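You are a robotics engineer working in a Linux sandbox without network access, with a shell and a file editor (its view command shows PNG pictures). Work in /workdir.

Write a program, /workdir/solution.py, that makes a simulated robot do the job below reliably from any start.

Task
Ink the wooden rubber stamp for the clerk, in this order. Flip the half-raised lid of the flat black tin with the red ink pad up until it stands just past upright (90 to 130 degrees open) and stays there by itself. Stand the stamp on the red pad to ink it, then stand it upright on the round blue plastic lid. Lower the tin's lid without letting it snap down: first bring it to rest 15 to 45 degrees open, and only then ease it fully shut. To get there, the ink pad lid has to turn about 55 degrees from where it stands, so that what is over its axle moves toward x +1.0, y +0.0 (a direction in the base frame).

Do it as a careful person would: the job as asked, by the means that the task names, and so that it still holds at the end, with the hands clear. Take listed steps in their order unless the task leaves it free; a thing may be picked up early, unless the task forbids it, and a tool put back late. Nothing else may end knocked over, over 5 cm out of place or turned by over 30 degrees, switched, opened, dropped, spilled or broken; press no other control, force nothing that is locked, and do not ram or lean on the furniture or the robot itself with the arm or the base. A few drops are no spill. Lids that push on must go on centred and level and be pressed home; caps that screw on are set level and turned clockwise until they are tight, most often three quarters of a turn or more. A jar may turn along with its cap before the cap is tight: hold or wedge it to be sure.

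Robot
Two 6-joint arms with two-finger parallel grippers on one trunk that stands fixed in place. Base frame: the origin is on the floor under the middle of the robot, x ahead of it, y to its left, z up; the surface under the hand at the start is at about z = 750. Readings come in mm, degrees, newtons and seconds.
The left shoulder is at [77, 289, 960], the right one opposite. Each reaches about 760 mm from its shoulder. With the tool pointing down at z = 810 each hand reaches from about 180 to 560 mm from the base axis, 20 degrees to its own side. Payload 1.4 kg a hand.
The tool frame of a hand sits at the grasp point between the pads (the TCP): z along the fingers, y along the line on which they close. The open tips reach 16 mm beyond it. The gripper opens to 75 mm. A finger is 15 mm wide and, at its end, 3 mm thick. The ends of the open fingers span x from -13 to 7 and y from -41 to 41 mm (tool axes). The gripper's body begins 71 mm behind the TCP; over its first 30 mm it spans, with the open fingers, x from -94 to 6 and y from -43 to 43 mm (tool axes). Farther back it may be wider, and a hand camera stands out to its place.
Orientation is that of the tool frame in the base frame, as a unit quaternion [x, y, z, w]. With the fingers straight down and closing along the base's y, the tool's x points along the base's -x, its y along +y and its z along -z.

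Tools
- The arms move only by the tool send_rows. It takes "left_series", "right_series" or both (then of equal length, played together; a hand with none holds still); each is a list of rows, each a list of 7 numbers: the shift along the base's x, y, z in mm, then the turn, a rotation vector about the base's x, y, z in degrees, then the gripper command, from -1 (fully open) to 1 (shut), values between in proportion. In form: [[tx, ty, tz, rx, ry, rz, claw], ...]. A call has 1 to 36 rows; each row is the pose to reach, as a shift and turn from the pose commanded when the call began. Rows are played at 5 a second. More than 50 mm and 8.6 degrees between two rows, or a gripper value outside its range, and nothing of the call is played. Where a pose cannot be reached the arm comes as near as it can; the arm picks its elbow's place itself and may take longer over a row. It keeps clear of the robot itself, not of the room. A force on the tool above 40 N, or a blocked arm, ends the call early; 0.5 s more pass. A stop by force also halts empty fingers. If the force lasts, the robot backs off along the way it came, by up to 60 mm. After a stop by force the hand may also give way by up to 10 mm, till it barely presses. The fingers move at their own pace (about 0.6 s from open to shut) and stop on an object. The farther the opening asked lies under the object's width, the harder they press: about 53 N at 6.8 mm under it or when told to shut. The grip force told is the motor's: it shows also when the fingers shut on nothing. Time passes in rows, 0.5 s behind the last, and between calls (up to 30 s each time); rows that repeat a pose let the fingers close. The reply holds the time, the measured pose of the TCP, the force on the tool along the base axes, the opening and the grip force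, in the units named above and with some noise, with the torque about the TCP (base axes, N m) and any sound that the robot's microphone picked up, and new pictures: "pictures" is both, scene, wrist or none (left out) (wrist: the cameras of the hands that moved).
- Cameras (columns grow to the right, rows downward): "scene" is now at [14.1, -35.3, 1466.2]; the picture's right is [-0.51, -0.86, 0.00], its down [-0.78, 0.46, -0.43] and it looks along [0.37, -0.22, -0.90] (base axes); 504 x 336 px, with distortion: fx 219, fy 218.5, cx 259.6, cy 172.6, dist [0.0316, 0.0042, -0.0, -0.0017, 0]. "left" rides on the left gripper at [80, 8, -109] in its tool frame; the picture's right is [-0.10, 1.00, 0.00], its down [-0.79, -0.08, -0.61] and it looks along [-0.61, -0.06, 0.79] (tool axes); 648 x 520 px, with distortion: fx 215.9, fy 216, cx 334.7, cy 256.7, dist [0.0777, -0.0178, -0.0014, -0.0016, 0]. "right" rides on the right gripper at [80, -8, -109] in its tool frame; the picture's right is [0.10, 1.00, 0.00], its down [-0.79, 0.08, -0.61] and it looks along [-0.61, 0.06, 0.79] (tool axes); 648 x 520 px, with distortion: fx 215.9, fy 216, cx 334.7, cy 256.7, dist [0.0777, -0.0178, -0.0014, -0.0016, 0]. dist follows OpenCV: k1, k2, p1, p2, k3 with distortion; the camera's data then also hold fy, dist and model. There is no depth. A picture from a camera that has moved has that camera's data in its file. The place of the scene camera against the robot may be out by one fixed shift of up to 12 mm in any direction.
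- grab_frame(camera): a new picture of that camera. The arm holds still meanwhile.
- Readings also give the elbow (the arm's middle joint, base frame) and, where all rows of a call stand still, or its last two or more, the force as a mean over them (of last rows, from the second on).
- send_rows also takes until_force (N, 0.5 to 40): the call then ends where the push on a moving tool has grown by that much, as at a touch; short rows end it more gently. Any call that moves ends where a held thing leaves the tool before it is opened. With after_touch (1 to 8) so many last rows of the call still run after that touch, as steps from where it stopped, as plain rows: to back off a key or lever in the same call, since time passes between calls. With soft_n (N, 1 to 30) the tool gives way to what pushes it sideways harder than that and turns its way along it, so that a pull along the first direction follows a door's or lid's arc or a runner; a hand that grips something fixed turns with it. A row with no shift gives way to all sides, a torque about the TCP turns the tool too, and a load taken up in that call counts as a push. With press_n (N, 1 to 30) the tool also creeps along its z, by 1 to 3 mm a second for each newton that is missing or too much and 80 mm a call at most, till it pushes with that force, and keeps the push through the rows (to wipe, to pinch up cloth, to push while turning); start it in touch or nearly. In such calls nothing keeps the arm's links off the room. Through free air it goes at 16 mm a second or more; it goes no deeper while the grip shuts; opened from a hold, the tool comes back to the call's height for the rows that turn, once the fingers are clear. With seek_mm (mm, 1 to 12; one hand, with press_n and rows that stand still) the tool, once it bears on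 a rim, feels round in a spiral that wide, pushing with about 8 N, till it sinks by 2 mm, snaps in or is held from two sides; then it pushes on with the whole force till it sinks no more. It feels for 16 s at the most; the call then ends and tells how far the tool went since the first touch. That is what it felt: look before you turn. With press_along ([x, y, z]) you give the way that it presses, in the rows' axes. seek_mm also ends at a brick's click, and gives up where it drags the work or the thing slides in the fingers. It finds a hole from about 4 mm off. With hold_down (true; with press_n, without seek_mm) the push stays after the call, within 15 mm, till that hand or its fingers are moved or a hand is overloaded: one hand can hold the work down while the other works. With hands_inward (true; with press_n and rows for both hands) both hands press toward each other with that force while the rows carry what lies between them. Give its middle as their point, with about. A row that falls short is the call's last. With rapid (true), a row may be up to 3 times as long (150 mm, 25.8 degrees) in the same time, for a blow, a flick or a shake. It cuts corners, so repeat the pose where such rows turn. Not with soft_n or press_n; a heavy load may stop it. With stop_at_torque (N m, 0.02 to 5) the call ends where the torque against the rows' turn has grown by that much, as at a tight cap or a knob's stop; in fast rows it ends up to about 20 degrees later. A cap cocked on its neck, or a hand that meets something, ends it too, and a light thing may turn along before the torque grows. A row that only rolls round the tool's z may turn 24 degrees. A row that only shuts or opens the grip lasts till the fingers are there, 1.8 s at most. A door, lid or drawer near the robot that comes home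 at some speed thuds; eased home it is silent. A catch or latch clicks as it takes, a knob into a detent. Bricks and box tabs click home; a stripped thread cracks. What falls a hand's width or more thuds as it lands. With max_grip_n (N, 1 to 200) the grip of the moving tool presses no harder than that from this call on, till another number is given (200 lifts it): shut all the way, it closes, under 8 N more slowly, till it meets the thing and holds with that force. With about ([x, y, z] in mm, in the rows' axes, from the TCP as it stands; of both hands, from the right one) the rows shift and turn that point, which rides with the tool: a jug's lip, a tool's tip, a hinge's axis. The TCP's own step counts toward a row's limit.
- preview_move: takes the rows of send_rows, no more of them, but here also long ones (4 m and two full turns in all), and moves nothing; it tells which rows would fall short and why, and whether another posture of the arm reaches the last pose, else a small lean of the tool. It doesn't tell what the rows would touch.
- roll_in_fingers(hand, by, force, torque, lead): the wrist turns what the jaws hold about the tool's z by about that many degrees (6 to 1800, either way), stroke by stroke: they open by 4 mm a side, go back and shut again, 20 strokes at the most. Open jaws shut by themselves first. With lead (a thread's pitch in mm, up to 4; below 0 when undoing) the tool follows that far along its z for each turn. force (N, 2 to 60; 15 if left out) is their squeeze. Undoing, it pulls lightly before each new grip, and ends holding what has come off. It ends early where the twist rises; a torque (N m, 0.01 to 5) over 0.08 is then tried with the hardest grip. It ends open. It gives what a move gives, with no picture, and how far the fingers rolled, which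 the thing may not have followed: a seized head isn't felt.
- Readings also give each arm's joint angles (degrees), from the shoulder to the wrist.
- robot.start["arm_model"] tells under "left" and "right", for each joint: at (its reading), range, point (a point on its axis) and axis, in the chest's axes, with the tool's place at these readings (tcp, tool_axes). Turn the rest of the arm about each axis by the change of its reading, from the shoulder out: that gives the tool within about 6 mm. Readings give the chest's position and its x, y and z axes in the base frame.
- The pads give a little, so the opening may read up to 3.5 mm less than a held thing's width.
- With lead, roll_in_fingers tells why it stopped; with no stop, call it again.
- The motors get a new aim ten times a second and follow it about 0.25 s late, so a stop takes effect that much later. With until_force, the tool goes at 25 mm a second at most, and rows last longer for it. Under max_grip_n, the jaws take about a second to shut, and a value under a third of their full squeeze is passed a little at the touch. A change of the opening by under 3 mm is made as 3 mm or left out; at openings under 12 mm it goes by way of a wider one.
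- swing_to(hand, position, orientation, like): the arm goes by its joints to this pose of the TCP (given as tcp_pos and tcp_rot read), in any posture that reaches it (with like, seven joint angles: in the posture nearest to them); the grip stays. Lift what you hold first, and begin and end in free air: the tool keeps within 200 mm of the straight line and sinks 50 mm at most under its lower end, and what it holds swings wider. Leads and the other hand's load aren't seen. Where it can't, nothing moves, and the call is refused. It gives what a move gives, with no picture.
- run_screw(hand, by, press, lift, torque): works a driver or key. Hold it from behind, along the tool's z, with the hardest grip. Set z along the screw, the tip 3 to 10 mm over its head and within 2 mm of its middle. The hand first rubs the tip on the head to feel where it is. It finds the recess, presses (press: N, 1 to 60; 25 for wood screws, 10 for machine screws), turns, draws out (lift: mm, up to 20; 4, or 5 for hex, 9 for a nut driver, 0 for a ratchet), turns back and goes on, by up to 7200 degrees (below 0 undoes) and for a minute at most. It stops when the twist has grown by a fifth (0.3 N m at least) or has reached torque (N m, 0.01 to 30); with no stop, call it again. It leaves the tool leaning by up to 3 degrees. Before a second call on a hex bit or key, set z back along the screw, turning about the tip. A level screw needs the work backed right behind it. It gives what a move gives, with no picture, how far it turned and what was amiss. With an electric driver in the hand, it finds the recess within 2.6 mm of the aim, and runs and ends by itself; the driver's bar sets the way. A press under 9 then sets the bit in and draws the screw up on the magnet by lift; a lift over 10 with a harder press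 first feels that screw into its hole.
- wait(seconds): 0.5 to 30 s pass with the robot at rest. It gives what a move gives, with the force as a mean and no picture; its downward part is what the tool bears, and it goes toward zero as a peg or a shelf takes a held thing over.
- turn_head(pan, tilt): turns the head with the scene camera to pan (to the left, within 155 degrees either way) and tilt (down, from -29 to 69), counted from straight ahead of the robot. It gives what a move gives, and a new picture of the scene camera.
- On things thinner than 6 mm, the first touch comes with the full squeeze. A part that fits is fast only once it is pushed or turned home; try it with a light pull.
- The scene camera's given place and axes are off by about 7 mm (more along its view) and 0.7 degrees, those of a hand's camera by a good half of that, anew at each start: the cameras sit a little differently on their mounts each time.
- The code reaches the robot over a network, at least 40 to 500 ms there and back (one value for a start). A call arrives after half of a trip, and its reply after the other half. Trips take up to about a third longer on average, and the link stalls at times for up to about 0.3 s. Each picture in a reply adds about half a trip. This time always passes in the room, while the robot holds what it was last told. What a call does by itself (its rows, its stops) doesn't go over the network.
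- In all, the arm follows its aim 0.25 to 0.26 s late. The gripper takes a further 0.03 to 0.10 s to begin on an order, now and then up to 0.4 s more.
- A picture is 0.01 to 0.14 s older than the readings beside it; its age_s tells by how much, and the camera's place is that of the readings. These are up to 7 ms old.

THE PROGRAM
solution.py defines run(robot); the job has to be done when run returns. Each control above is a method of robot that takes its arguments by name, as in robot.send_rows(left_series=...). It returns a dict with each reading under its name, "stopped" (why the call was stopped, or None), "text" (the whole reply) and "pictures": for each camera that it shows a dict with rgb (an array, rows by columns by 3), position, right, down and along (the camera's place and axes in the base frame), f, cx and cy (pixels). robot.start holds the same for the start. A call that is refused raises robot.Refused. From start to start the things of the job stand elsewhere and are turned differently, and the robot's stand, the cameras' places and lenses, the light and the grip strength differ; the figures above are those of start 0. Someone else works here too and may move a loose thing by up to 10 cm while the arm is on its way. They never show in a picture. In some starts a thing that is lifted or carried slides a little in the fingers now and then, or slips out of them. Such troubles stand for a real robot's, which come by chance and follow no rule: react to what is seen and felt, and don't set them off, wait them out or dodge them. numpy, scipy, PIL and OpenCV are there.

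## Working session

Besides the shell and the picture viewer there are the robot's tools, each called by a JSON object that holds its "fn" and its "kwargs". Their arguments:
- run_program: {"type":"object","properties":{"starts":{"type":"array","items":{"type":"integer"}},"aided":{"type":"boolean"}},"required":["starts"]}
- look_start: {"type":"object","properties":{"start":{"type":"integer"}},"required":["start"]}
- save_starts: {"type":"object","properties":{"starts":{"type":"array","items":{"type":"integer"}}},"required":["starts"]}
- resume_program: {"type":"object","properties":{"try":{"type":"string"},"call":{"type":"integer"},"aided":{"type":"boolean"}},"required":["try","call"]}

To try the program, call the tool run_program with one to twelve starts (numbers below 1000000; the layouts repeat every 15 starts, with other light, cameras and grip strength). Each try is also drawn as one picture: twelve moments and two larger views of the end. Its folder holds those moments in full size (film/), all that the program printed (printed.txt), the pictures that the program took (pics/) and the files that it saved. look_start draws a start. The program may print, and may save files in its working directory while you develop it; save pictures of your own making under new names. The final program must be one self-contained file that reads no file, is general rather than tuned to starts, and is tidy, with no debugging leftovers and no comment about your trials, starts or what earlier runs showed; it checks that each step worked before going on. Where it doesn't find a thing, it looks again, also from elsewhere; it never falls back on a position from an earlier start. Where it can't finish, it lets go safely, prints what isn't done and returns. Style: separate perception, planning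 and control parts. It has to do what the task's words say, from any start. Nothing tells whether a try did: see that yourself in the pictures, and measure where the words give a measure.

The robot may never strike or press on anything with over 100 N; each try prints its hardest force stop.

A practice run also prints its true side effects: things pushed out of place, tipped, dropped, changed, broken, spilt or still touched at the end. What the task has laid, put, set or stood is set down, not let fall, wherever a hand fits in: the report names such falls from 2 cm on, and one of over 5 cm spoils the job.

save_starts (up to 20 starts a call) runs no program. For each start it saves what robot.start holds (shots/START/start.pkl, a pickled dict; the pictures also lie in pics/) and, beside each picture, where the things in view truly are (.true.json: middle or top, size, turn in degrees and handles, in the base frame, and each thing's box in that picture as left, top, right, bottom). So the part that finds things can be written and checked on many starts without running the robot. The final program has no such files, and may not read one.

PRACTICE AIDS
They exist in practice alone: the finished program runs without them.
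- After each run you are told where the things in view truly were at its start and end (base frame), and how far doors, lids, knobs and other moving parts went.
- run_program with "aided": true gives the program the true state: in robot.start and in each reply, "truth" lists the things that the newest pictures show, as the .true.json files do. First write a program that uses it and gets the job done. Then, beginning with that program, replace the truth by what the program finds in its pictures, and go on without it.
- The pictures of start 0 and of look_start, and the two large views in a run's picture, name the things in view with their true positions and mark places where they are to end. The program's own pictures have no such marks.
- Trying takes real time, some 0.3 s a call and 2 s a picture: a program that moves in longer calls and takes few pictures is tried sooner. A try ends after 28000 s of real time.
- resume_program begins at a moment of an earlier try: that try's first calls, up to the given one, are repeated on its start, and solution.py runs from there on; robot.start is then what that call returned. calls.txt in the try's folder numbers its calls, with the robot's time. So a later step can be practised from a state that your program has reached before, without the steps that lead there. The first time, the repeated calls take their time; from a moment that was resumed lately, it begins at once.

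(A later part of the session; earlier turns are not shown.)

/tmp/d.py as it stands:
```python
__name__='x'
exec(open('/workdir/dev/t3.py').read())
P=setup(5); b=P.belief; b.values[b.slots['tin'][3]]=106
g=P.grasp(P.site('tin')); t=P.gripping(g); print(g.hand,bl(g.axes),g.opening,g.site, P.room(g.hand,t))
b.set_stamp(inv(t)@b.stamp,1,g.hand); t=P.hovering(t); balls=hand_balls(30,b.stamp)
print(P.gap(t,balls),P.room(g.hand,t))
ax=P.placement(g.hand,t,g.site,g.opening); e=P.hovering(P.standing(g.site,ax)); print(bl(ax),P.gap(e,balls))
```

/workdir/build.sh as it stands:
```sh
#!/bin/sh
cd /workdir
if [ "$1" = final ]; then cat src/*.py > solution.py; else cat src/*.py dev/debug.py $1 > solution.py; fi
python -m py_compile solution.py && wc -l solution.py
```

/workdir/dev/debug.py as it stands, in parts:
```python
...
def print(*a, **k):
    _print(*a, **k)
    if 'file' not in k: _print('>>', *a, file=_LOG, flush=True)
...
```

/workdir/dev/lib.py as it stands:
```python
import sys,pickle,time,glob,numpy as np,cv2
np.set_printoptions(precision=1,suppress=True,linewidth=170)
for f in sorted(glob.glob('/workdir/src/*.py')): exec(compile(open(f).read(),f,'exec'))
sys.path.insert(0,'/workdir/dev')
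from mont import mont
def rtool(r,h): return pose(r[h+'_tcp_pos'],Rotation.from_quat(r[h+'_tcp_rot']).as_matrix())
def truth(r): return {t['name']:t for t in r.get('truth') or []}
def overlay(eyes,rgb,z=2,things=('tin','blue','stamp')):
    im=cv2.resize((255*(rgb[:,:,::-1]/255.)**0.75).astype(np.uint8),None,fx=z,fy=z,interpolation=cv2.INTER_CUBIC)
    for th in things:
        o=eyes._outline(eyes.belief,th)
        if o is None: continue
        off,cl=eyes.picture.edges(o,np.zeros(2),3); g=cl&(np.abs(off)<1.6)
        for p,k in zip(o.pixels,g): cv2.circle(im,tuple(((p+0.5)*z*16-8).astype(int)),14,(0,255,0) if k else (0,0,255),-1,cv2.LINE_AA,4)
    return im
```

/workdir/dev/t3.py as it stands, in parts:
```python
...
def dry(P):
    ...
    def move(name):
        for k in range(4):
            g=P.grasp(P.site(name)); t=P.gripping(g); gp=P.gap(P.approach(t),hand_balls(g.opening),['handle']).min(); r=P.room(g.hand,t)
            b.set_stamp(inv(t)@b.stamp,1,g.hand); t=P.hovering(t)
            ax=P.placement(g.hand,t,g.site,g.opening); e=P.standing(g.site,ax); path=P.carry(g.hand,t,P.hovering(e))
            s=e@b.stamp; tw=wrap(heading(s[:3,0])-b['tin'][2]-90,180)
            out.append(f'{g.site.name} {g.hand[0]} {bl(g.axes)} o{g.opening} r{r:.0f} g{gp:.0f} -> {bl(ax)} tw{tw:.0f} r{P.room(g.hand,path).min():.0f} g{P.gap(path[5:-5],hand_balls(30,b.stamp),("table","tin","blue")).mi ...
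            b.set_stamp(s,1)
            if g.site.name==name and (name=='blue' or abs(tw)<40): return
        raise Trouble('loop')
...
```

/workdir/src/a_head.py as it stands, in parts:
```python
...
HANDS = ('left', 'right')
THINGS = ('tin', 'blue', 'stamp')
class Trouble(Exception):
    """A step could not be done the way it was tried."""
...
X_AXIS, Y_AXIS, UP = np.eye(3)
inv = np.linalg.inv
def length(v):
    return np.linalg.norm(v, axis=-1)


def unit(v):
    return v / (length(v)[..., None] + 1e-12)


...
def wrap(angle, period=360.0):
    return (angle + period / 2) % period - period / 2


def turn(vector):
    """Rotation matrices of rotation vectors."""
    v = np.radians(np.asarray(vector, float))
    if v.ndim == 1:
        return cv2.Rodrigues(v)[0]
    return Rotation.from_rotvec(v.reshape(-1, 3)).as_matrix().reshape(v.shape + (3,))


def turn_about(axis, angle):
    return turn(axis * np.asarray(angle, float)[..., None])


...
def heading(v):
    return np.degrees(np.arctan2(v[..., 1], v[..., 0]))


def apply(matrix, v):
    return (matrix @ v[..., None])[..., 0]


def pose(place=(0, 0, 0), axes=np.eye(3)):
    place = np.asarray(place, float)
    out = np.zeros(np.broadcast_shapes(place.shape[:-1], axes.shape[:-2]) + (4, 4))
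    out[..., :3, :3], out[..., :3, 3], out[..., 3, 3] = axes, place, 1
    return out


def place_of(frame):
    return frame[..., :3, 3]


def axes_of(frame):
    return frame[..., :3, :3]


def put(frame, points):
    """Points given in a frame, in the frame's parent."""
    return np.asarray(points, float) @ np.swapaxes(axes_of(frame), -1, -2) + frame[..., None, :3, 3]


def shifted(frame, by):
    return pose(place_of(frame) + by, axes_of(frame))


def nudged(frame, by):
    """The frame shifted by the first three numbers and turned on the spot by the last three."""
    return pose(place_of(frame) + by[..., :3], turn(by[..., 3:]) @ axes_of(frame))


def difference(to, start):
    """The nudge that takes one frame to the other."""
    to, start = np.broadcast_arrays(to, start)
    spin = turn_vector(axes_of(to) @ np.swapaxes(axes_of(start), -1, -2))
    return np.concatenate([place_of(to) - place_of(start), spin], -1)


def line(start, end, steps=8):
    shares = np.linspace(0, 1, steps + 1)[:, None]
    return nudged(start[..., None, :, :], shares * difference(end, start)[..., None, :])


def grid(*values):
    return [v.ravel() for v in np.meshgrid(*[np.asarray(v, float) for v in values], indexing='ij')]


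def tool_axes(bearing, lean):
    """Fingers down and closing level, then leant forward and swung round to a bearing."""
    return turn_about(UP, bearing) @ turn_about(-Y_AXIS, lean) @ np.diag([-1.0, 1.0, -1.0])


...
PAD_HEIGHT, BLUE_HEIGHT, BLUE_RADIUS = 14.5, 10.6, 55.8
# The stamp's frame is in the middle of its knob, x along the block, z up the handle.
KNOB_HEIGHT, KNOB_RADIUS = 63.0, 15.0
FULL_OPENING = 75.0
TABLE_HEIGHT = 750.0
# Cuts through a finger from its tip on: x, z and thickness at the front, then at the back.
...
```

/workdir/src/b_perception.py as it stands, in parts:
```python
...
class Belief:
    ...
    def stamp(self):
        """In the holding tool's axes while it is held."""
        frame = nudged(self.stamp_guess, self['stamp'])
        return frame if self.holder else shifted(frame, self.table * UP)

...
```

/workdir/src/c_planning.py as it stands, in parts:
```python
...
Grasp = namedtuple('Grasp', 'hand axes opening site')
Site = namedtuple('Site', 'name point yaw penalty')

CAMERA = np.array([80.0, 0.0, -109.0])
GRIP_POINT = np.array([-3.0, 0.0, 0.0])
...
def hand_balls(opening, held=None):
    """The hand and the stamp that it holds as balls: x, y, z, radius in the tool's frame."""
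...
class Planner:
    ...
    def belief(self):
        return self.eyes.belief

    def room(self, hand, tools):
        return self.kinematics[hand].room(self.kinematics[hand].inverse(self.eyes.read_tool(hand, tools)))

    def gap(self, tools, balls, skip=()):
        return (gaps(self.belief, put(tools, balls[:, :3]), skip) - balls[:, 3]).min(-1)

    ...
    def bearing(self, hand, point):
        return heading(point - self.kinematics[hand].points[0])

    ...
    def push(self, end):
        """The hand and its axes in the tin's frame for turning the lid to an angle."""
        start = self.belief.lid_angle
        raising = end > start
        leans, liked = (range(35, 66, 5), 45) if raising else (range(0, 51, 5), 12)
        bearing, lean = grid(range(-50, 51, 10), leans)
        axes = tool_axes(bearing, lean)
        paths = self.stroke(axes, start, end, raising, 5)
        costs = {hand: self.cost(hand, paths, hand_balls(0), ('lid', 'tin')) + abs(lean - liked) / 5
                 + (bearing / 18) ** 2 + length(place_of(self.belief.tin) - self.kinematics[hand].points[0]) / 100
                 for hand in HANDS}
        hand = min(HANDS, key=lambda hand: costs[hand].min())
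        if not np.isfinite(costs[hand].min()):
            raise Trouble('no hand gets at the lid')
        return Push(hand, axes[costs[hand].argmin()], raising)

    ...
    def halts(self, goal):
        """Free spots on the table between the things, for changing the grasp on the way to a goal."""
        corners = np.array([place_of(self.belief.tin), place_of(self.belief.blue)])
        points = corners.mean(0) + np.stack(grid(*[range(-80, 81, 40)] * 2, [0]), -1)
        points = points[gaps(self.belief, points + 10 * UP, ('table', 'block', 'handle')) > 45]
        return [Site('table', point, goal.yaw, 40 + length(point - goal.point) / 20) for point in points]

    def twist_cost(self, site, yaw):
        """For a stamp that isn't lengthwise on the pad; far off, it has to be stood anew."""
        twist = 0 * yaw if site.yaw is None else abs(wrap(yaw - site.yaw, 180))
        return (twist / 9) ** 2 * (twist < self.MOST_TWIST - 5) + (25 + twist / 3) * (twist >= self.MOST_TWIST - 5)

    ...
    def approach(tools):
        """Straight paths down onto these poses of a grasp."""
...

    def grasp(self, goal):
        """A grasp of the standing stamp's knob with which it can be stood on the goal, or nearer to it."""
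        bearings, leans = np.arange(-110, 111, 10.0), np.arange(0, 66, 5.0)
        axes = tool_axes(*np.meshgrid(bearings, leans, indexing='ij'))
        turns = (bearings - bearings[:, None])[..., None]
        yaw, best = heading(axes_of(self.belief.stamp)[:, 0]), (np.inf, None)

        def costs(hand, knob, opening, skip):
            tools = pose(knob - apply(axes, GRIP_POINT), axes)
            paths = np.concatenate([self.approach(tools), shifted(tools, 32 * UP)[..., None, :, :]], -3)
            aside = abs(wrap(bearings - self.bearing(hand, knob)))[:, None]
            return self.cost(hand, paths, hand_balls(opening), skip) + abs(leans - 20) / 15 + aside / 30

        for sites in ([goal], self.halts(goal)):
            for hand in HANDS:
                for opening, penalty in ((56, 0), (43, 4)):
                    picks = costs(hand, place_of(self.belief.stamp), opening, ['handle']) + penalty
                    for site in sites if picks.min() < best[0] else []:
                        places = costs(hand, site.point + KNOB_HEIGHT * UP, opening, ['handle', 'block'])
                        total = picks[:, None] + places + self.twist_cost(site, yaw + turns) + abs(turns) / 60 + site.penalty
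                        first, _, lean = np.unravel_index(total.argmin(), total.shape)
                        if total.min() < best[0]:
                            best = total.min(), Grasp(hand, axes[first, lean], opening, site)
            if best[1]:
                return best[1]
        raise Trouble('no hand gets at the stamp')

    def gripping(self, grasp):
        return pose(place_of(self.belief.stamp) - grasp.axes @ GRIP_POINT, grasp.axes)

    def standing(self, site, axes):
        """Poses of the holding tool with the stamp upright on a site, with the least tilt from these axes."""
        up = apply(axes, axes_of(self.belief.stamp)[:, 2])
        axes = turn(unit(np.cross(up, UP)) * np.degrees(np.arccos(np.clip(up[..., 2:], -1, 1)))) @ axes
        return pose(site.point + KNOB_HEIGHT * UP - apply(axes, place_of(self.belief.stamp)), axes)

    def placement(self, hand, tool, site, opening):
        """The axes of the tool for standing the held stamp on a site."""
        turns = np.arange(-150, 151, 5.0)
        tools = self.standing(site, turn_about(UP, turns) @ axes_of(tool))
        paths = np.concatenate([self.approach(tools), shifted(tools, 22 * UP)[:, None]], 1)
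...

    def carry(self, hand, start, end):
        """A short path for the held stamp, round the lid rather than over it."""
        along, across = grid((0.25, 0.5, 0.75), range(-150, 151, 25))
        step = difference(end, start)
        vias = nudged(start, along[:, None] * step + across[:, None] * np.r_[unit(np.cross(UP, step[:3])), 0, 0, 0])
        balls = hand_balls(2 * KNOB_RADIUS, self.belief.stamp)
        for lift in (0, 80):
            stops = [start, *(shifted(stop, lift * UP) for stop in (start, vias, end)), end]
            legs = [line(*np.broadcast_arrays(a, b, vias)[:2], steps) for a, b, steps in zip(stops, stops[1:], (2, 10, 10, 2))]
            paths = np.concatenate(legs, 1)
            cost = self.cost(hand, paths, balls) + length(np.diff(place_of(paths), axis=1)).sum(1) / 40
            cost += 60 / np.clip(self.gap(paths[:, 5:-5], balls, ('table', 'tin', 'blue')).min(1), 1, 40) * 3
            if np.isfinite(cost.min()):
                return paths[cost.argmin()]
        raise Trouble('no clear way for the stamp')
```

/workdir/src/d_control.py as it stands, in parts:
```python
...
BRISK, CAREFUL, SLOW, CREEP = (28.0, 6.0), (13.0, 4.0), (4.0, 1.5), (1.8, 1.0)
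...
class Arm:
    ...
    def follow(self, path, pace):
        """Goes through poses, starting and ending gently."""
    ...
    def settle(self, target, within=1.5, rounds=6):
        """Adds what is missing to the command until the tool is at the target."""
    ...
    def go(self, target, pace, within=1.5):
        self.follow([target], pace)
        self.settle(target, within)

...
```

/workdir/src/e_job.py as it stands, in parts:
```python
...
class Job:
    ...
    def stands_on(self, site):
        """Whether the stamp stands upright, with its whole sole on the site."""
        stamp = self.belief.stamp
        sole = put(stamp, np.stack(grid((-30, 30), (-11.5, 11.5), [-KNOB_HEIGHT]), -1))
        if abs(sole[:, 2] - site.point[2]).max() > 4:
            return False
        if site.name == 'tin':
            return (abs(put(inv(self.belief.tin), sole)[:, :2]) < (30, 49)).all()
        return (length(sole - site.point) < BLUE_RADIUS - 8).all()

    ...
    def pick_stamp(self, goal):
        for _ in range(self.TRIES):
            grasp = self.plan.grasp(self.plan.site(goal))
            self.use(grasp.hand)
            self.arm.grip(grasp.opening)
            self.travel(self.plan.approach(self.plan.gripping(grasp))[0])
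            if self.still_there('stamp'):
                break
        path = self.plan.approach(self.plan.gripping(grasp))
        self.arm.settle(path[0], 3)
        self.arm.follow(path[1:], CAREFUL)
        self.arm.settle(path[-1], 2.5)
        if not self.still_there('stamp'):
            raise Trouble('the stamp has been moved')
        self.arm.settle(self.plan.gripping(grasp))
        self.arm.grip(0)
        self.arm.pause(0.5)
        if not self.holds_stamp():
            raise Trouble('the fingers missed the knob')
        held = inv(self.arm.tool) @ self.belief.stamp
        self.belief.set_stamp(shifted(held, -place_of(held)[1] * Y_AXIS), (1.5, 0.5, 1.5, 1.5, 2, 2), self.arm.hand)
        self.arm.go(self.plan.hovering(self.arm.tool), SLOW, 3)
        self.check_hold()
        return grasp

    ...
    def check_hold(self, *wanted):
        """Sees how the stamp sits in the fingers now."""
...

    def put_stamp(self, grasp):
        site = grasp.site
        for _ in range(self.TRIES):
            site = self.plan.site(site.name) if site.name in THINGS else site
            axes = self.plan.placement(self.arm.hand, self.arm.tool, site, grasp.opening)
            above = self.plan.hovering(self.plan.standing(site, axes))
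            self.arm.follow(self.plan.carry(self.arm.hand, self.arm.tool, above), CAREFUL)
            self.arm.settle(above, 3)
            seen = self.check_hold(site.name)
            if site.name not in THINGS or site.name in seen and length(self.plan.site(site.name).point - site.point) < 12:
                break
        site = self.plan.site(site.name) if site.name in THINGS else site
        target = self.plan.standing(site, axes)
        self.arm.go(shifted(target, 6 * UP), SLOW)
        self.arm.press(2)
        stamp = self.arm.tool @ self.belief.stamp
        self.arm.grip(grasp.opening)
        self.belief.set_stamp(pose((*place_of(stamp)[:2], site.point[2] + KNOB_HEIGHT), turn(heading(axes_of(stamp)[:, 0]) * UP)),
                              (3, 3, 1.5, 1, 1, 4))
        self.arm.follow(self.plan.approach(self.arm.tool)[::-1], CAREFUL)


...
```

```bash
cd /workdir && cat >> /tmp/d.py <<'EOF'
start,end=t,e
along, across = grid((0.25, 0.5, 0.75), range(-150, 151, 25))
step = difference(end, start)
vias = nudged(start, along[:, None] * step + across[:, None] * np.r_[unit(np.cross(UP, step[:3])), 0, 0, 0])
paths=np.concatenate([line(*np.broadcast_arrays(start,vias),10),line(*np.broadcast_arrays(vias,end),10)],1)
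for v,p in list(zip(vias,paths))[8:14]: print(place_of(v)[:2]-(520,150),P.room(g.hand,p).min(),P.gap(p,balls))
EOF
python /tmp/d.py
```

```text
left b-20 l30 56 Site(name='tin', point=array([520. , 150. , 764.5]), yaw=np.float64(90.0), penalty=0.0) 16.626617895488437
10.432648975003103 14.059775036550874
b-25 l30 17.0
[ 36.1 -89.5] 14.05977503655086 [10.4  5.4  0.5 -3.7 -3.9  1.1  4.1 -0.9 -2.3 -1.4  2.6  2.6  5.8  4.6  5.6  7.2  6.6 10.   9.7 13.6 17.  17. ]
[  21.2 -109.6] 14.05977503655086 [10.4  4.  -2.4 -0.7  4.   1.9  3.6  8.  12.9 19.6 26.9 26.9 19.7 17.  17.  17.  17.  15.9 14.9 16.4 17.  17. ]
[   6.4 -129.7] 14.05977503655086 [10.4  2.6 -1.   5.3  3.9  9.3 15.7 23.3 31.5 31.5 31.5 31.5 31.5 22.7 17.1 17.  17.  17.  17.  17.  17.  17. ]
[  -8.5 -149.8] 14.05977503655086 [10.4  1.2  3.   6.7 11.  19.4 28.9 31.5 31.5 28.6 22.3 22.3 24.8 29.9 23.4 17.  17.  17.  17.  17.  17.  17. ]
[ -23.3 -169.9] 14.05977503655086 [10.4 -0.3  7.   8.9 19.  30.1 31.5 31.5 26.  20.9 20.9 20.9 20.9 21.1 25.2 21.5 17.  17.  17.  17.  17.  17. ]
[132.3  88.1] 9.03361316638589 [ 10.4  14.7  19.   23.4  27.7  25.1  18.4  18.4  12.2  -3.4 -19.  -19.   -4.8   9.4  16.    4.8  -3.7  -3.3  -3.9  -3.4   8.2  17. ]
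```

```bash
cd /workdir && python - <<'EOF'
p='src/c_planning.py'; s=open(p).read()
i=s.index('    def carry(self')
s=s[:i]+'''    def carry(self, hand, start, end):
        """A short path for the held stamp, round the lid rather than over it."""
        ring = apply(turn_about(UP, np.arange(0, 360, 45)), X_AXIS)
        away, before = np.r_[[0 * UP], 40 * ring, 80 * ring], np.r_[[0 * UP], 100 * ring]
        away, before = np.repeat(away, len(before), 0), np.tile(before, (len(away), 1))
        balls = hand_balls(2 * KNOB_RADIUS, self.belief.stamp)
        for lift in (0, 85):
            stops = [shifted(start, 0 * away), shifted(start, lift * UP + 0 * away), shifted(start, lift * UP + away),
                     shifted(end, lift * UP + before), shifted(end, lift * UP + 0 * away), shifted(end, 0 * away)]
            paths = np.concatenate([line(a, b, steps) for a, b, steps in zip(stops, stops[1:], (1, 4, 14, 5, 1))], 1)
            cost = self.cost(hand, paths, balls) + length(np.diff(place_of(paths), axis=1)).sum(1) / 30
            cost += (50 / np.clip(self.gap(paths, balls, ('table', 'tin', 'blue')), 1, 35)).max(1, where=self._between(paths), initial=0) * 3
            if np.isfinite(cost.min()):
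                return paths[cost.argmin()]
        raise Trouble('no clear way for the stamp')


'''
s=s.replace('''            cost += (50 / np.clip(self.gap(paths, balls, ('table', 'tin', 'blue')), 1, 35)).max(1, where=self._between(paths), initial=0) * 3
''','''            midway = (length(place_of(paths) - place_of(start)) > 30) & (length(place_of(paths) - place_of(end)) > 30)
            cost += 180 / self.gap(paths, balls, ('table', 'tin', 'blue')).clip(1).min(1, where=midway, initial=35)
''')
s=s.replace("abs(lean - liked) / 5","abs(lean - liked) / 3")
open(p,'w').write(s)
EOF
python dev/t3.py | cut -d'|' -f2-
```

```text
 tin r b20 l20 o56 r23 g26 -> b15 l20 tw2 r20 g29 z0 | blue r b30 l20 o56 r29 g26 -> b30 l20 tw2 r28 g28 z0 | lid30 l b0 l15 r15 g47 | lid0 l b0 l10 r30 g21 1.7s
 tin l b-40 l35 o56 r25 g26 -> b-5 l35 tw-4 r24 g27 z0 | blue l b-20 l20 o56 r48 g26 -> b-50 l20 tw-34 r37 g27 z0 | lid30 l b0 l10 r22 g46 | lid0 l b0 l10 r38 g21 1.7s
 tin r b30 l50 o56 r24 g26 -> b20 l50 tw-2 r23 g28 z0 | blue l b-20 l20 o56 r41 g26 -> b-45 l20 tw-27 r31 g28 z0 | lid30 l b0 l20 r20 g47 | lid0 l b0 l10 r30 g21 1.4s
 tin l b-20 l20 o56 r27 g28 -> b-85 l20 tw3 r26 g29 z0 | blue l b-20 l20 o56 r45 g26 -> b-55 l20 tw-32 r30 g27 z0 | lid30 l b0 l15 r23 g47 | lid0 l b0 l10 r35 g21 1.7s
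 tin r b-30 l40 o56 r25 g30 -> b80 l40 tw-4 r21 g27 z0 | blue r b30 l35 o56 r26 g26 -> b20 l35 tw-14 r25 g27 z0 | lid30 l b-10 l35 r12 g35 | lid0 l b0 l20 r18 g21 1.3s
 TROUBLE no clear way for the stamp 0.7s
 tin r b10 l35 o56 r24 g28 -> b55 l35 tw-3 r22 g27 z0 | blue l b-20 l20 o56 r38 g26 -> b-50 l20 tw-33 r22 g27 z0 | lid30 l b0 l20 r14 g47 | lid0 l b0 l10 r25 g21 1.5s
 tin r b-20 l35 o56 r24 g30 -> b90 l35 tw-5 r23 g26 z0 | blue r b40 l25 o56 r25 g26 -> b25 l25 tw-20 r24 g26 z0 | lid30 l b-10 l25 r14 g45 | lid0 l b0 l15 r24 g21 1.5s
 tin r b0 l25 o56 r28 g27 -> b50 l25 tw-5 r24 g26 z0 | blue l b-20 l20 o56 r45 g26 -> b-55 l20 tw-40 r30 g47 z0 | lid30 l b0 l15 r23 g47 | lid0 l b0 l10 r35 g21 1.6s
 tin l b-30 l25 o56 r22 g22 -> b-20 l25 tw-1 r20 g28 z0 | blue l b-20 l20 o56 r41 g26 -> b-45 l20 tw-26 r31 g28 z0 | lid30 l b0 l20 r20 g47 | lid0 l b0 l10 r30 g21 1.5s
 tin r b20 l25 o56 r27 g26 -> b40 l25 tw-3 r24 g27 z0 | blue l b-20 l20 o56 r45 g26 -> b-55 l20 tw-38 r30 g27 z0 | lid30 l b0 l15 r23 g47 | lid0 l b0 l10 r35 g21 1.5s
 tin r b40 l45 o56 r22 g26 -> b-5 l45 tw2 r20 g26 z0 | blue r b30 l35 o56 r26 g26 -> b20 l35 tw-8 r25 g28 z0 | lid30 l b-10 l35 r12 g35 | lid0 l b0 l20 r18 g21 1.4s
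 tin r b10 l25 o56 r25 g26 -> b40 l25 tw1 r23 g29 z0 | blue r b40 l25 o56 r25 g26 -> b25 l25 tw-14 r24 g28 z0 | lid30 l b-10 l25 r14 g45 | lid0 l b0 l15 r24 g21 1.6s
 tin l b0 l40 o56 r24 g28 -> b60 l40 tw-10 r11 g28 z0 | blue l b-20 l20 o56 r41 g26 -> b-45 l20 tw-35 r31 g44 z0 | lid30 l b0 l20 r20 g47 | lid0 l b0 l10 r30 g21 1.5s
 tin r b30 l55 o56 r18 g24 -> b25 l55 tw2 r17 g27 z0 | blue l b-20 l20 o56 r33 g26 -> b-40 l20 tw-18 r22 g28 z0 | lid30 l b0 l30 r18 g44 | lid0 l b0 l15 r24 g21 1.3s
```

```bash
cd /workdir && python - <<'EOF'
p='src/c_planning.py'; s=open(p).read()
i=s.index('    def grasp(self')
s=s[:i]+'''    def grasp(self, goal):
        """A grasp of the standing stamp's knob with which it can be stood on the goal, or nearer to it."""
        for sites in ([goal], self.halts(goal)):
            rated = []
            for cost, grasp in sorted(self._grasps(sites), key=lambda option: option[0])[:12]:
                tool = self.gripping(grasp)
                held = inv(tool) @ self.belief.stamp
                delivery = self.delivery(grasp, self.hovering(tool, held), held)
                if delivery:
                    rated.append((cost + delivery.cost, grasp))
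                if len(rated) == 3:
                    break
            if rated:
                return min(rated, key=lambda option: option[0])[1]
        raise Trouble('no hand gets at the stamp')

    def _grasps(self, sites):
        """For each hand and lean, the grasp that suits both ends of the move best, with its cost."""
        bearings, leans = np.arange(-110, 111, 10.0), np.arange(0, 66, 5.0)
        axes = tool_axes(*np.meshgrid(bearings, leans, indexing='ij'))
        turns = (bearings - bearings[:, None])[..., None]
        yaws = heading(axes_of(self.belief.stamp)[:, 0]) + turns

        def costs(hand, knob, opening, skip):
            tools = pose(knob - apply(axes, GRIP_POINT), axes)
            paths = np.concatenate([self.approach(tools), shifted(tools, 32 * UP)[..., None, :, :]], -3)
            aside = abs(wrap(bearings - self.bearing(hand, knob)))[:, None]
            return self.cost(hand, paths, hand_balls(opening), skip) + abs(leans - 20) / 15 + aside / 30

        for hand in HANDS:
            best = [(np.inf, None)] * len(leans)
            for opening, penalty in ((56, 0), (43, 4)):
                picks = costs(hand, place_of(self.belief.stamp), opening, ['handle']) + penalty
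                for site in sites if np.isfinite(picks.min()) else []:
                    places = costs(hand, site.point + KNOB_HEIGHT * UP, opening, ['handle', 'block']) + site.penalty
                    total = (picks[:, None] + places + self.twist_cost(site, yaws) + abs(turns) / 60).min(1)
                    for lean, first in enumerate(total.argmin(0)):
                        if total[first, lean] < best[lean][0]:
                            best[lean] = total[first, lean], Grasp(hand, axes[first, lean], opening, site)
            yield from (option for option in best if option[1])

    def gripping(self, grasp):
        return pose(place_of(self.belief.stamp) - grasp.axes @ GRIP_POINT, grasp.axes)

    @staticmethod
    def standing(site, axes, held):
        """Poses of the holding tool with the stamp upright on a site, tilted the least from these axes."""
        up = apply(axes, axes_of(held)[:, 2])
        axes = turn(unit(np.cross(up, UP)) * np.degrees(np.arccos(np.clip(up[..., 2:], -1, 1)))) @ axes
        return pose(site.point + KNOB_HEIGHT * UP - apply(axes, place_of(held)), axes)

    def hovering(self, tool, held):
        """The holding tool at the height for carrying the stamp."""
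        lowest = put(tool @ held, SOLE)[:, 2].min()
        return shifted(tool, (self.belief.table + PAD_HEIGHT + self.CARRY_HEIGHT - lowest) * UP)

    def delivery(self, grasp, tool, held):
        """How to bring the held stamp over the grasp's site, or None."""
        hand, site, turns = grasp.hand, grasp.site, np.arange(-150, 151, 5.0)
        tools = self.standing(site, turn_about(UP, turns) @ axes_of(tool), held)
        paths = np.concatenate([self.approach(tools), shifted(tools, 22 * UP)[:, None]], 1)
        cost = self.cost(hand, paths, hand_balls(grasp.opening), ('block', 'handle')) + abs(turns) / 60
        cost += self.twist_cost(site, heading(axes_of(tools @ held)[..., 0]))
        cost += abs(wrap(heading(axes_of(tools)[..., 1]) - 90 - self.bearing(hand, site.point))) / 30
        return self._carry(hand, tool, self.hovering(tools[cost.argmin()], held), held) if np.isfinite(cost.min()) else None

    def _carry(self, hand, start, end, held):
        """A short way for the held stamp, round the lid rather than over it."""
        ring = apply(turn_about(UP, np.arange(0, 360, 45)), X_AXIS)
        away, before = np.r_[[0 * UP], 40 * ring, 80 * ring], np.r_[[0 * UP], 105 * ring]
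        away, before = np.repeat(away, len(before), 0), np.tile(before, (len(away), 1))
        balls, none = hand_balls(2 * KNOB_RADIUS, held), 0 * away
        for lift in (none, none + 85 * UP):
            stops = [shifted(start, by) for by in (none, lift, lift + away)]
            stops += [shifted(end, by) for by in (lift + before, lift, none)]
            paths = np.concatenate([line(a, b, steps) for a, b, steps in zip(stops, stops[1:], (1, 4, 14, 5, 1))], 1)
            places = place_of(paths)
            cost = self.cost(hand, paths, balls, ('block', 'handle')) + length(np.diff(places, axis=1)).sum(1) / 30
            if np.isfinite(cost.min()):
                midway = (length(places - place_of(start)) > 30) & (length(places - place_of(end)) > 30)
                beside = self.gap(paths, balls, ('table', 'tin', 'blue', 'block', 'handle'))
                cost += 250 / beside.clip(1).min(1, where=midway, initial=35) + lift.max() / 8
                return Delivery(paths[cost.argmin()], cost.min())
        return None


'''
s=s.replace("Site = namedtuple('Site', 'name point yaw penalty')\n","Site = namedtuple('Site', 'name point yaw penalty')\nDelivery = namedtuple('Delivery', 'path cost')\n")
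open(p,'w').write(s)
p='src/a_head.py'; s=open(p).read()
s=s.replace("KNOB_HEIGHT, KNOB_RADIUS = 63.0, 15.0\n","KNOB_HEIGHT, KNOB_RADIUS = 63.0, 15.0\nSOLE = np.stack(grid((-30, 30), (-11.5, 11.5), [-KNOB_HEIGHT]), -1)\n")
open(p,'w').write(s)
p='src/e_job.py'; s=open(p).read()
s=s.replace('''        stamp = self.belief.stamp
        sole = put(stamp, np.stack(grid((-30, 30), (-11.5, 11.5), [-KNOB_HEIGHT]), -1))
''','''        sole = put(self.belief.stamp, SOLE)
''')
s=s.replace("self.plan.hovering(self.arm.tool)","self.plan.hovering(self.arm.tool, self.belief.stamp)")
i=s.index('    def put_stamp'); j=s.index('        self.arm.go(shifted(target, 6 * UP), SLOW)')
s=s[:i]+'''    def put_stamp(self, grasp):
        site = grasp.site
        for _ in range(self.TRIES):
            site = self.plan.site(site.name) if site.name in THINGS else site
            delivery = self.plan.delivery(grasp._replace(site=site), self.arm.tool, self.belief.stamp)
            if not delivery:
                raise Trouble('there is no way to carry the stamp there')
            self.arm.follow(delivery.path, CAREFUL)
            self.arm.settle(delivery.path[-1], 3)
            seen = self.check_hold(site.name)
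            if site.name not in THINGS or site.name in seen and length(self.plan.site(site.name).point - site.point) < 12:
                break
        site = self.plan.site(site.name) if site.name in THINGS else site
        target = self.plan.standing(site, axes_of(delivery.path[-1]), self.belief.stamp)
'''+s[j:]
open(p,'w').write(s)
p='dev/t3.py'; s=open(p).read()
s=s.replace("t=P.hovering(t)\n","t=P.hovering(t,b.stamp)\n").replace("ax=P.placement(g.hand,t,g.site,g.opening); e=P.standing(g.site,ax); path=P.carry(g.hand,t,P.hovering(e))","path=P.delivery(g,t,b.stamp).path; ax=axes_of(path[-1]); e=P.standing(g.site,ax,b.stamp)")
open(p,'w').write(s)
EOF
python dev/t3.py | cut -d'|' -f2-; ./build.sh
```

```text
 tin r b20 l25 o56 r28 g26 -> b15 l25 tw2 r26 g29 z0 | blue r b30 l20 o56 r29 g26 -> b30 l20 tw2 r28 g28 z0 | lid30 l b0 l15 r15 g47 | lid0 l b0 l10 r30 g21 4.8s
 tin l b-40 l35 o56 r25 g26 -> b-5 l35 tw-4 r24 g27 z0 | blue l b-20 l20 o56 r48 g26 -> b-50 l20 tw-34 r37 g47 z0 | lid30 l b0 l10 r22 g46 | lid0 l b0 l10 r38 g21 5.0s
 tin r b30 l50 o56 r24 g26 -> b20 l50 tw-2 r23 g28 z0 | blue l b-20 l20 o56 r41 g26 -> b-45 l20 tw-27 r31 g28 z0 | lid30 l b0 l20 r20 g47 | lid0 l b0 l10 r30 g21 4.4s
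 tin l b-20 l20 o56 r27 g28 -> b-85 l20 tw3 r26 g30 z0 | blue l b-20 l20 o56 r45 g26 -> b-55 l20 tw-32 r30 g27 z0 | lid30 l b0 l15 r23 g47 | lid0 l b0 l10 r35 g21 5.0s
 tin r b-30 l45 o56 r29 g30 -> b80 l45 tw-4 r26 g27 z0 | blue r b30 l35 o56 r26 g26 -> b20 l35 tw-14 r25 g27 z0 | lid30 l b-10 l35 r12 g35 | lid0 l b0 l20 r18 g21 4.6s
 tin l b-20 l35 o56 r23 g10 -> b-25 l35 tw15 r16 g16 z0 | blue l b-20 l20 o56 r33 g26 -> b-40 l20 tw-5 r22 g42 z0 | lid30 l b0 l30 r18 g44 | lid0 l b0 l15 r24 g21 4.9s
 tin r b10 l35 o56 r24 g28 -> b55 l35 tw-3 r22 g27 z0 | blue l b-20 l25 o56 r41 g26 -> b-50 l25 tw-33 r28 g27 z0 | lid30 l b0 l20 r14 g47 | lid0 l b0 l10 r25 g21 4.6s
 tin r b-20 l35 o56 r24 g30 -> b90 l35 tw-5 r23 g26 z0 | blue r b40 l25 o56 r25 g26 -> b25 l25 tw-20 r24 g26 z0 | lid30 l b-10 l25 r14 g45 | lid0 l b0 l15 r24 g21 4.5s
 tin l b-40 l35 o56 r26 g26 -> b15 l35 tw-0 r24 g29 z0 | blue l b-20 l20 o56 r45 g26 -> b-55 l20 tw-35 r30 g29 z0 | lid30 l b0 l15 r23 g47 | lid0 l b0 l10 r35 g21 4.9s
 tin l b-30 l25 o56 r22 g22 -> b-20 l25 tw-1 r20 g18 z0 | blue l b-20 l20 o56 r41 g26 -> b-45 l20 tw-26 r31 g28 z0 | lid30 l b0 l20 r20 g47 | lid0 l b0 l10 r30 g21 4.9s
 tin r b20 l25 o56 r27 g26 -> b40 l25 tw-3 r24 g27 z0 | blue l b-20 l20 o56 r45 g26 -> b-55 l20 tw-38 r30 g27 z0 | lid30 l b0 l15 r23 g47 | lid0 l b0 l10 r35 g21 5.0s
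 tin r b30 l50 o56 r28 g26 -> b-15 l50 tw2 r23 g28 z0 | blue r b30 l35 o56 r26 g26 -> b20 l35 tw-8 r25 g28 z0 | lid30 l b-10 l35 r12 g35 | lid0 l b0 l20 r18 g21 4.6s
 tin r b10 l25 o56 r25 g26 -> b40 l25 tw1 r23 g29 z0 | blue r b40 l25 o56 r25 g26 -> b25 l25 tw-14 r24 g28 z0 | lid30 l b-10 l25 r14 g45 | lid0 l b0 l15 r24 g21 4.9s
 tin l b0 l35 o56 r18 g29 -> b60 l35 tw-10 r13 g30 z0 | blue l b-20 l20 o56 r41 g26 -> b-45 l20 tw-35 r31 g44 z0 | lid30 l b0 l20 r20 g47 | lid0 l b0 l10 r30 g21 4.9s
 tin r b30 l55 o56 r18 g24 -> b25 l55 tw2 r17 g29 z0 | blue l b-20 l20 o56 r33 g26 -> b-40 l20 tw-18 r22 g28 z0 | lid30 l b0 l30 r18 g44 | lid0 l b0 l15 r24 g21 4.6s
1425 solution.py
```

{"fn": "run_program", "kwargs": {"starts": [0], "aided": true}}

```text
start 0: the program ran to its end; ended at 193 s after 114 calls; force stops 0; side effects: none; picture: runs/005_start0/film.png
truly, at the start (base frame, mm): ink pad lid middle [441.0, 50.0, 796.0], turned to 54.9 degrees (shut 0.0, open 180.0); rubber stamp middle [574.0, -168.0, 789.0], turned -83.0 degrees; ink pad middle [420.0, 50.0, 757.0], turned -90.0 degrees; tub lid middle [350.0, -150.0, 755.0], turned -90.0 degrees; stiff large envelope middle [522.0, 300.0, 820.0], turned -82.0 degrees; stiff large envelope middle [524.0, 300.0, 821.0], turned -82.0 degrees; stiff large envelope middle [523.0, 305.0, 824.0], turned -82.0 degrees; large envelope middle [523.0, 307.0, 826.0], its own corners [[355.0, 384.0, 826.0], [389.0, 178.0, 826.0], [691.0, 229.0, 826.0], [656.0, 435.0, 826.0]], 100% lying open; stiff large envelope middle [521.0, 306.0, 823.0], turned -82.0 degrees; stiff large envelope middle [520.0, 304.0, 819.0], turned -82.0 degrees; stiff large envelope middle [521.0, 302.0, 817.0], turned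 -82.0 degrees; stiff large envelope middle [521.0, 302.0, 816.0], turned -82.0 degrees; large envelope middle [529.0, 305.0, 827.0], its own corners [[361.0, 383.0, 829.0], [396.0, 177.0, 827.0], [697.0, 227.0, 829.0], [663.0, 433.0, 826.0]], 100% lying open; stiff large envelope middle [521.0, 306.0, 815.0], turned -82.0 degrees; stiff large envelope middle [521.0, 306.0, 813.0], turned -82.0 degrees; stiff large envelope middle [517.0, 313.0, 809.0], turned -82.0 degrees
truly, at the end (base frame, mm): ink pad lid middle [425.0, 49.0, 769.0], turned to -0.0 degrees (shut 0.0, open 180.0); rubber stamp middle [349.0, -152.0, 800.0], turned -88.0 degrees; ink pad middle [425.0, 49.0, 757.0], turned -90.0 degrees; tub lid middle [350.0, -150.0, 755.0], turned -90.0 degrees; large envelope middle [523.0, 307.0, 826.0], its own corners [[355.0, 384.0, 826.0], [389.0, 178.0, 826.0], [691.0, 229.0, 826.0], [656.0, 435.0, 826.0]], 100% lying open; stiff large envelope middle [521.0, 306.0, 823.0], turned -82.0 degrees; stiff large envelope middle [523.0, 305.0, 824.0], turned -82.0 degrees; stiff large envelope middle [520.0, 304.0, 819.0], turned -82.0 degrees; stiff large envelope middle [522.0, 300.0, 820.0], turned -82.0 degrees; stiff large envelope middle [517.0, 313.0, 809.0], turned -82.0 degrees; stiff large envelope middle [516.0, 314.0, 808.0], turned -82.0 degrees; stiff large envelope middle [518.0, 314.0, 811.0], turned -82.0 degrees; stiff large envelope middle [524.0, 300.0, 821.0], turned -82.0 degrees; stiff large envelope middle [521.0, 302.0, 817.0], turned -82.0 degrees; stiff large envelope middle [521.0, 306.0, 815.0], turned -82.0 degrees; stiff large envelope middle [521.0, 302.0, 816.0], turned -82.0 degrees
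truly, parts that move: ink pad lid turns from 0 (shut) to 180 (open) degrees: 54.9 at the start, -0 to 105.3 on the way, -0 at the end; desk drawer slides from 0 (shut) to 320 (open) mm: 21 at the start, 21 to 21 on the way, 21 at the end
Done.
```

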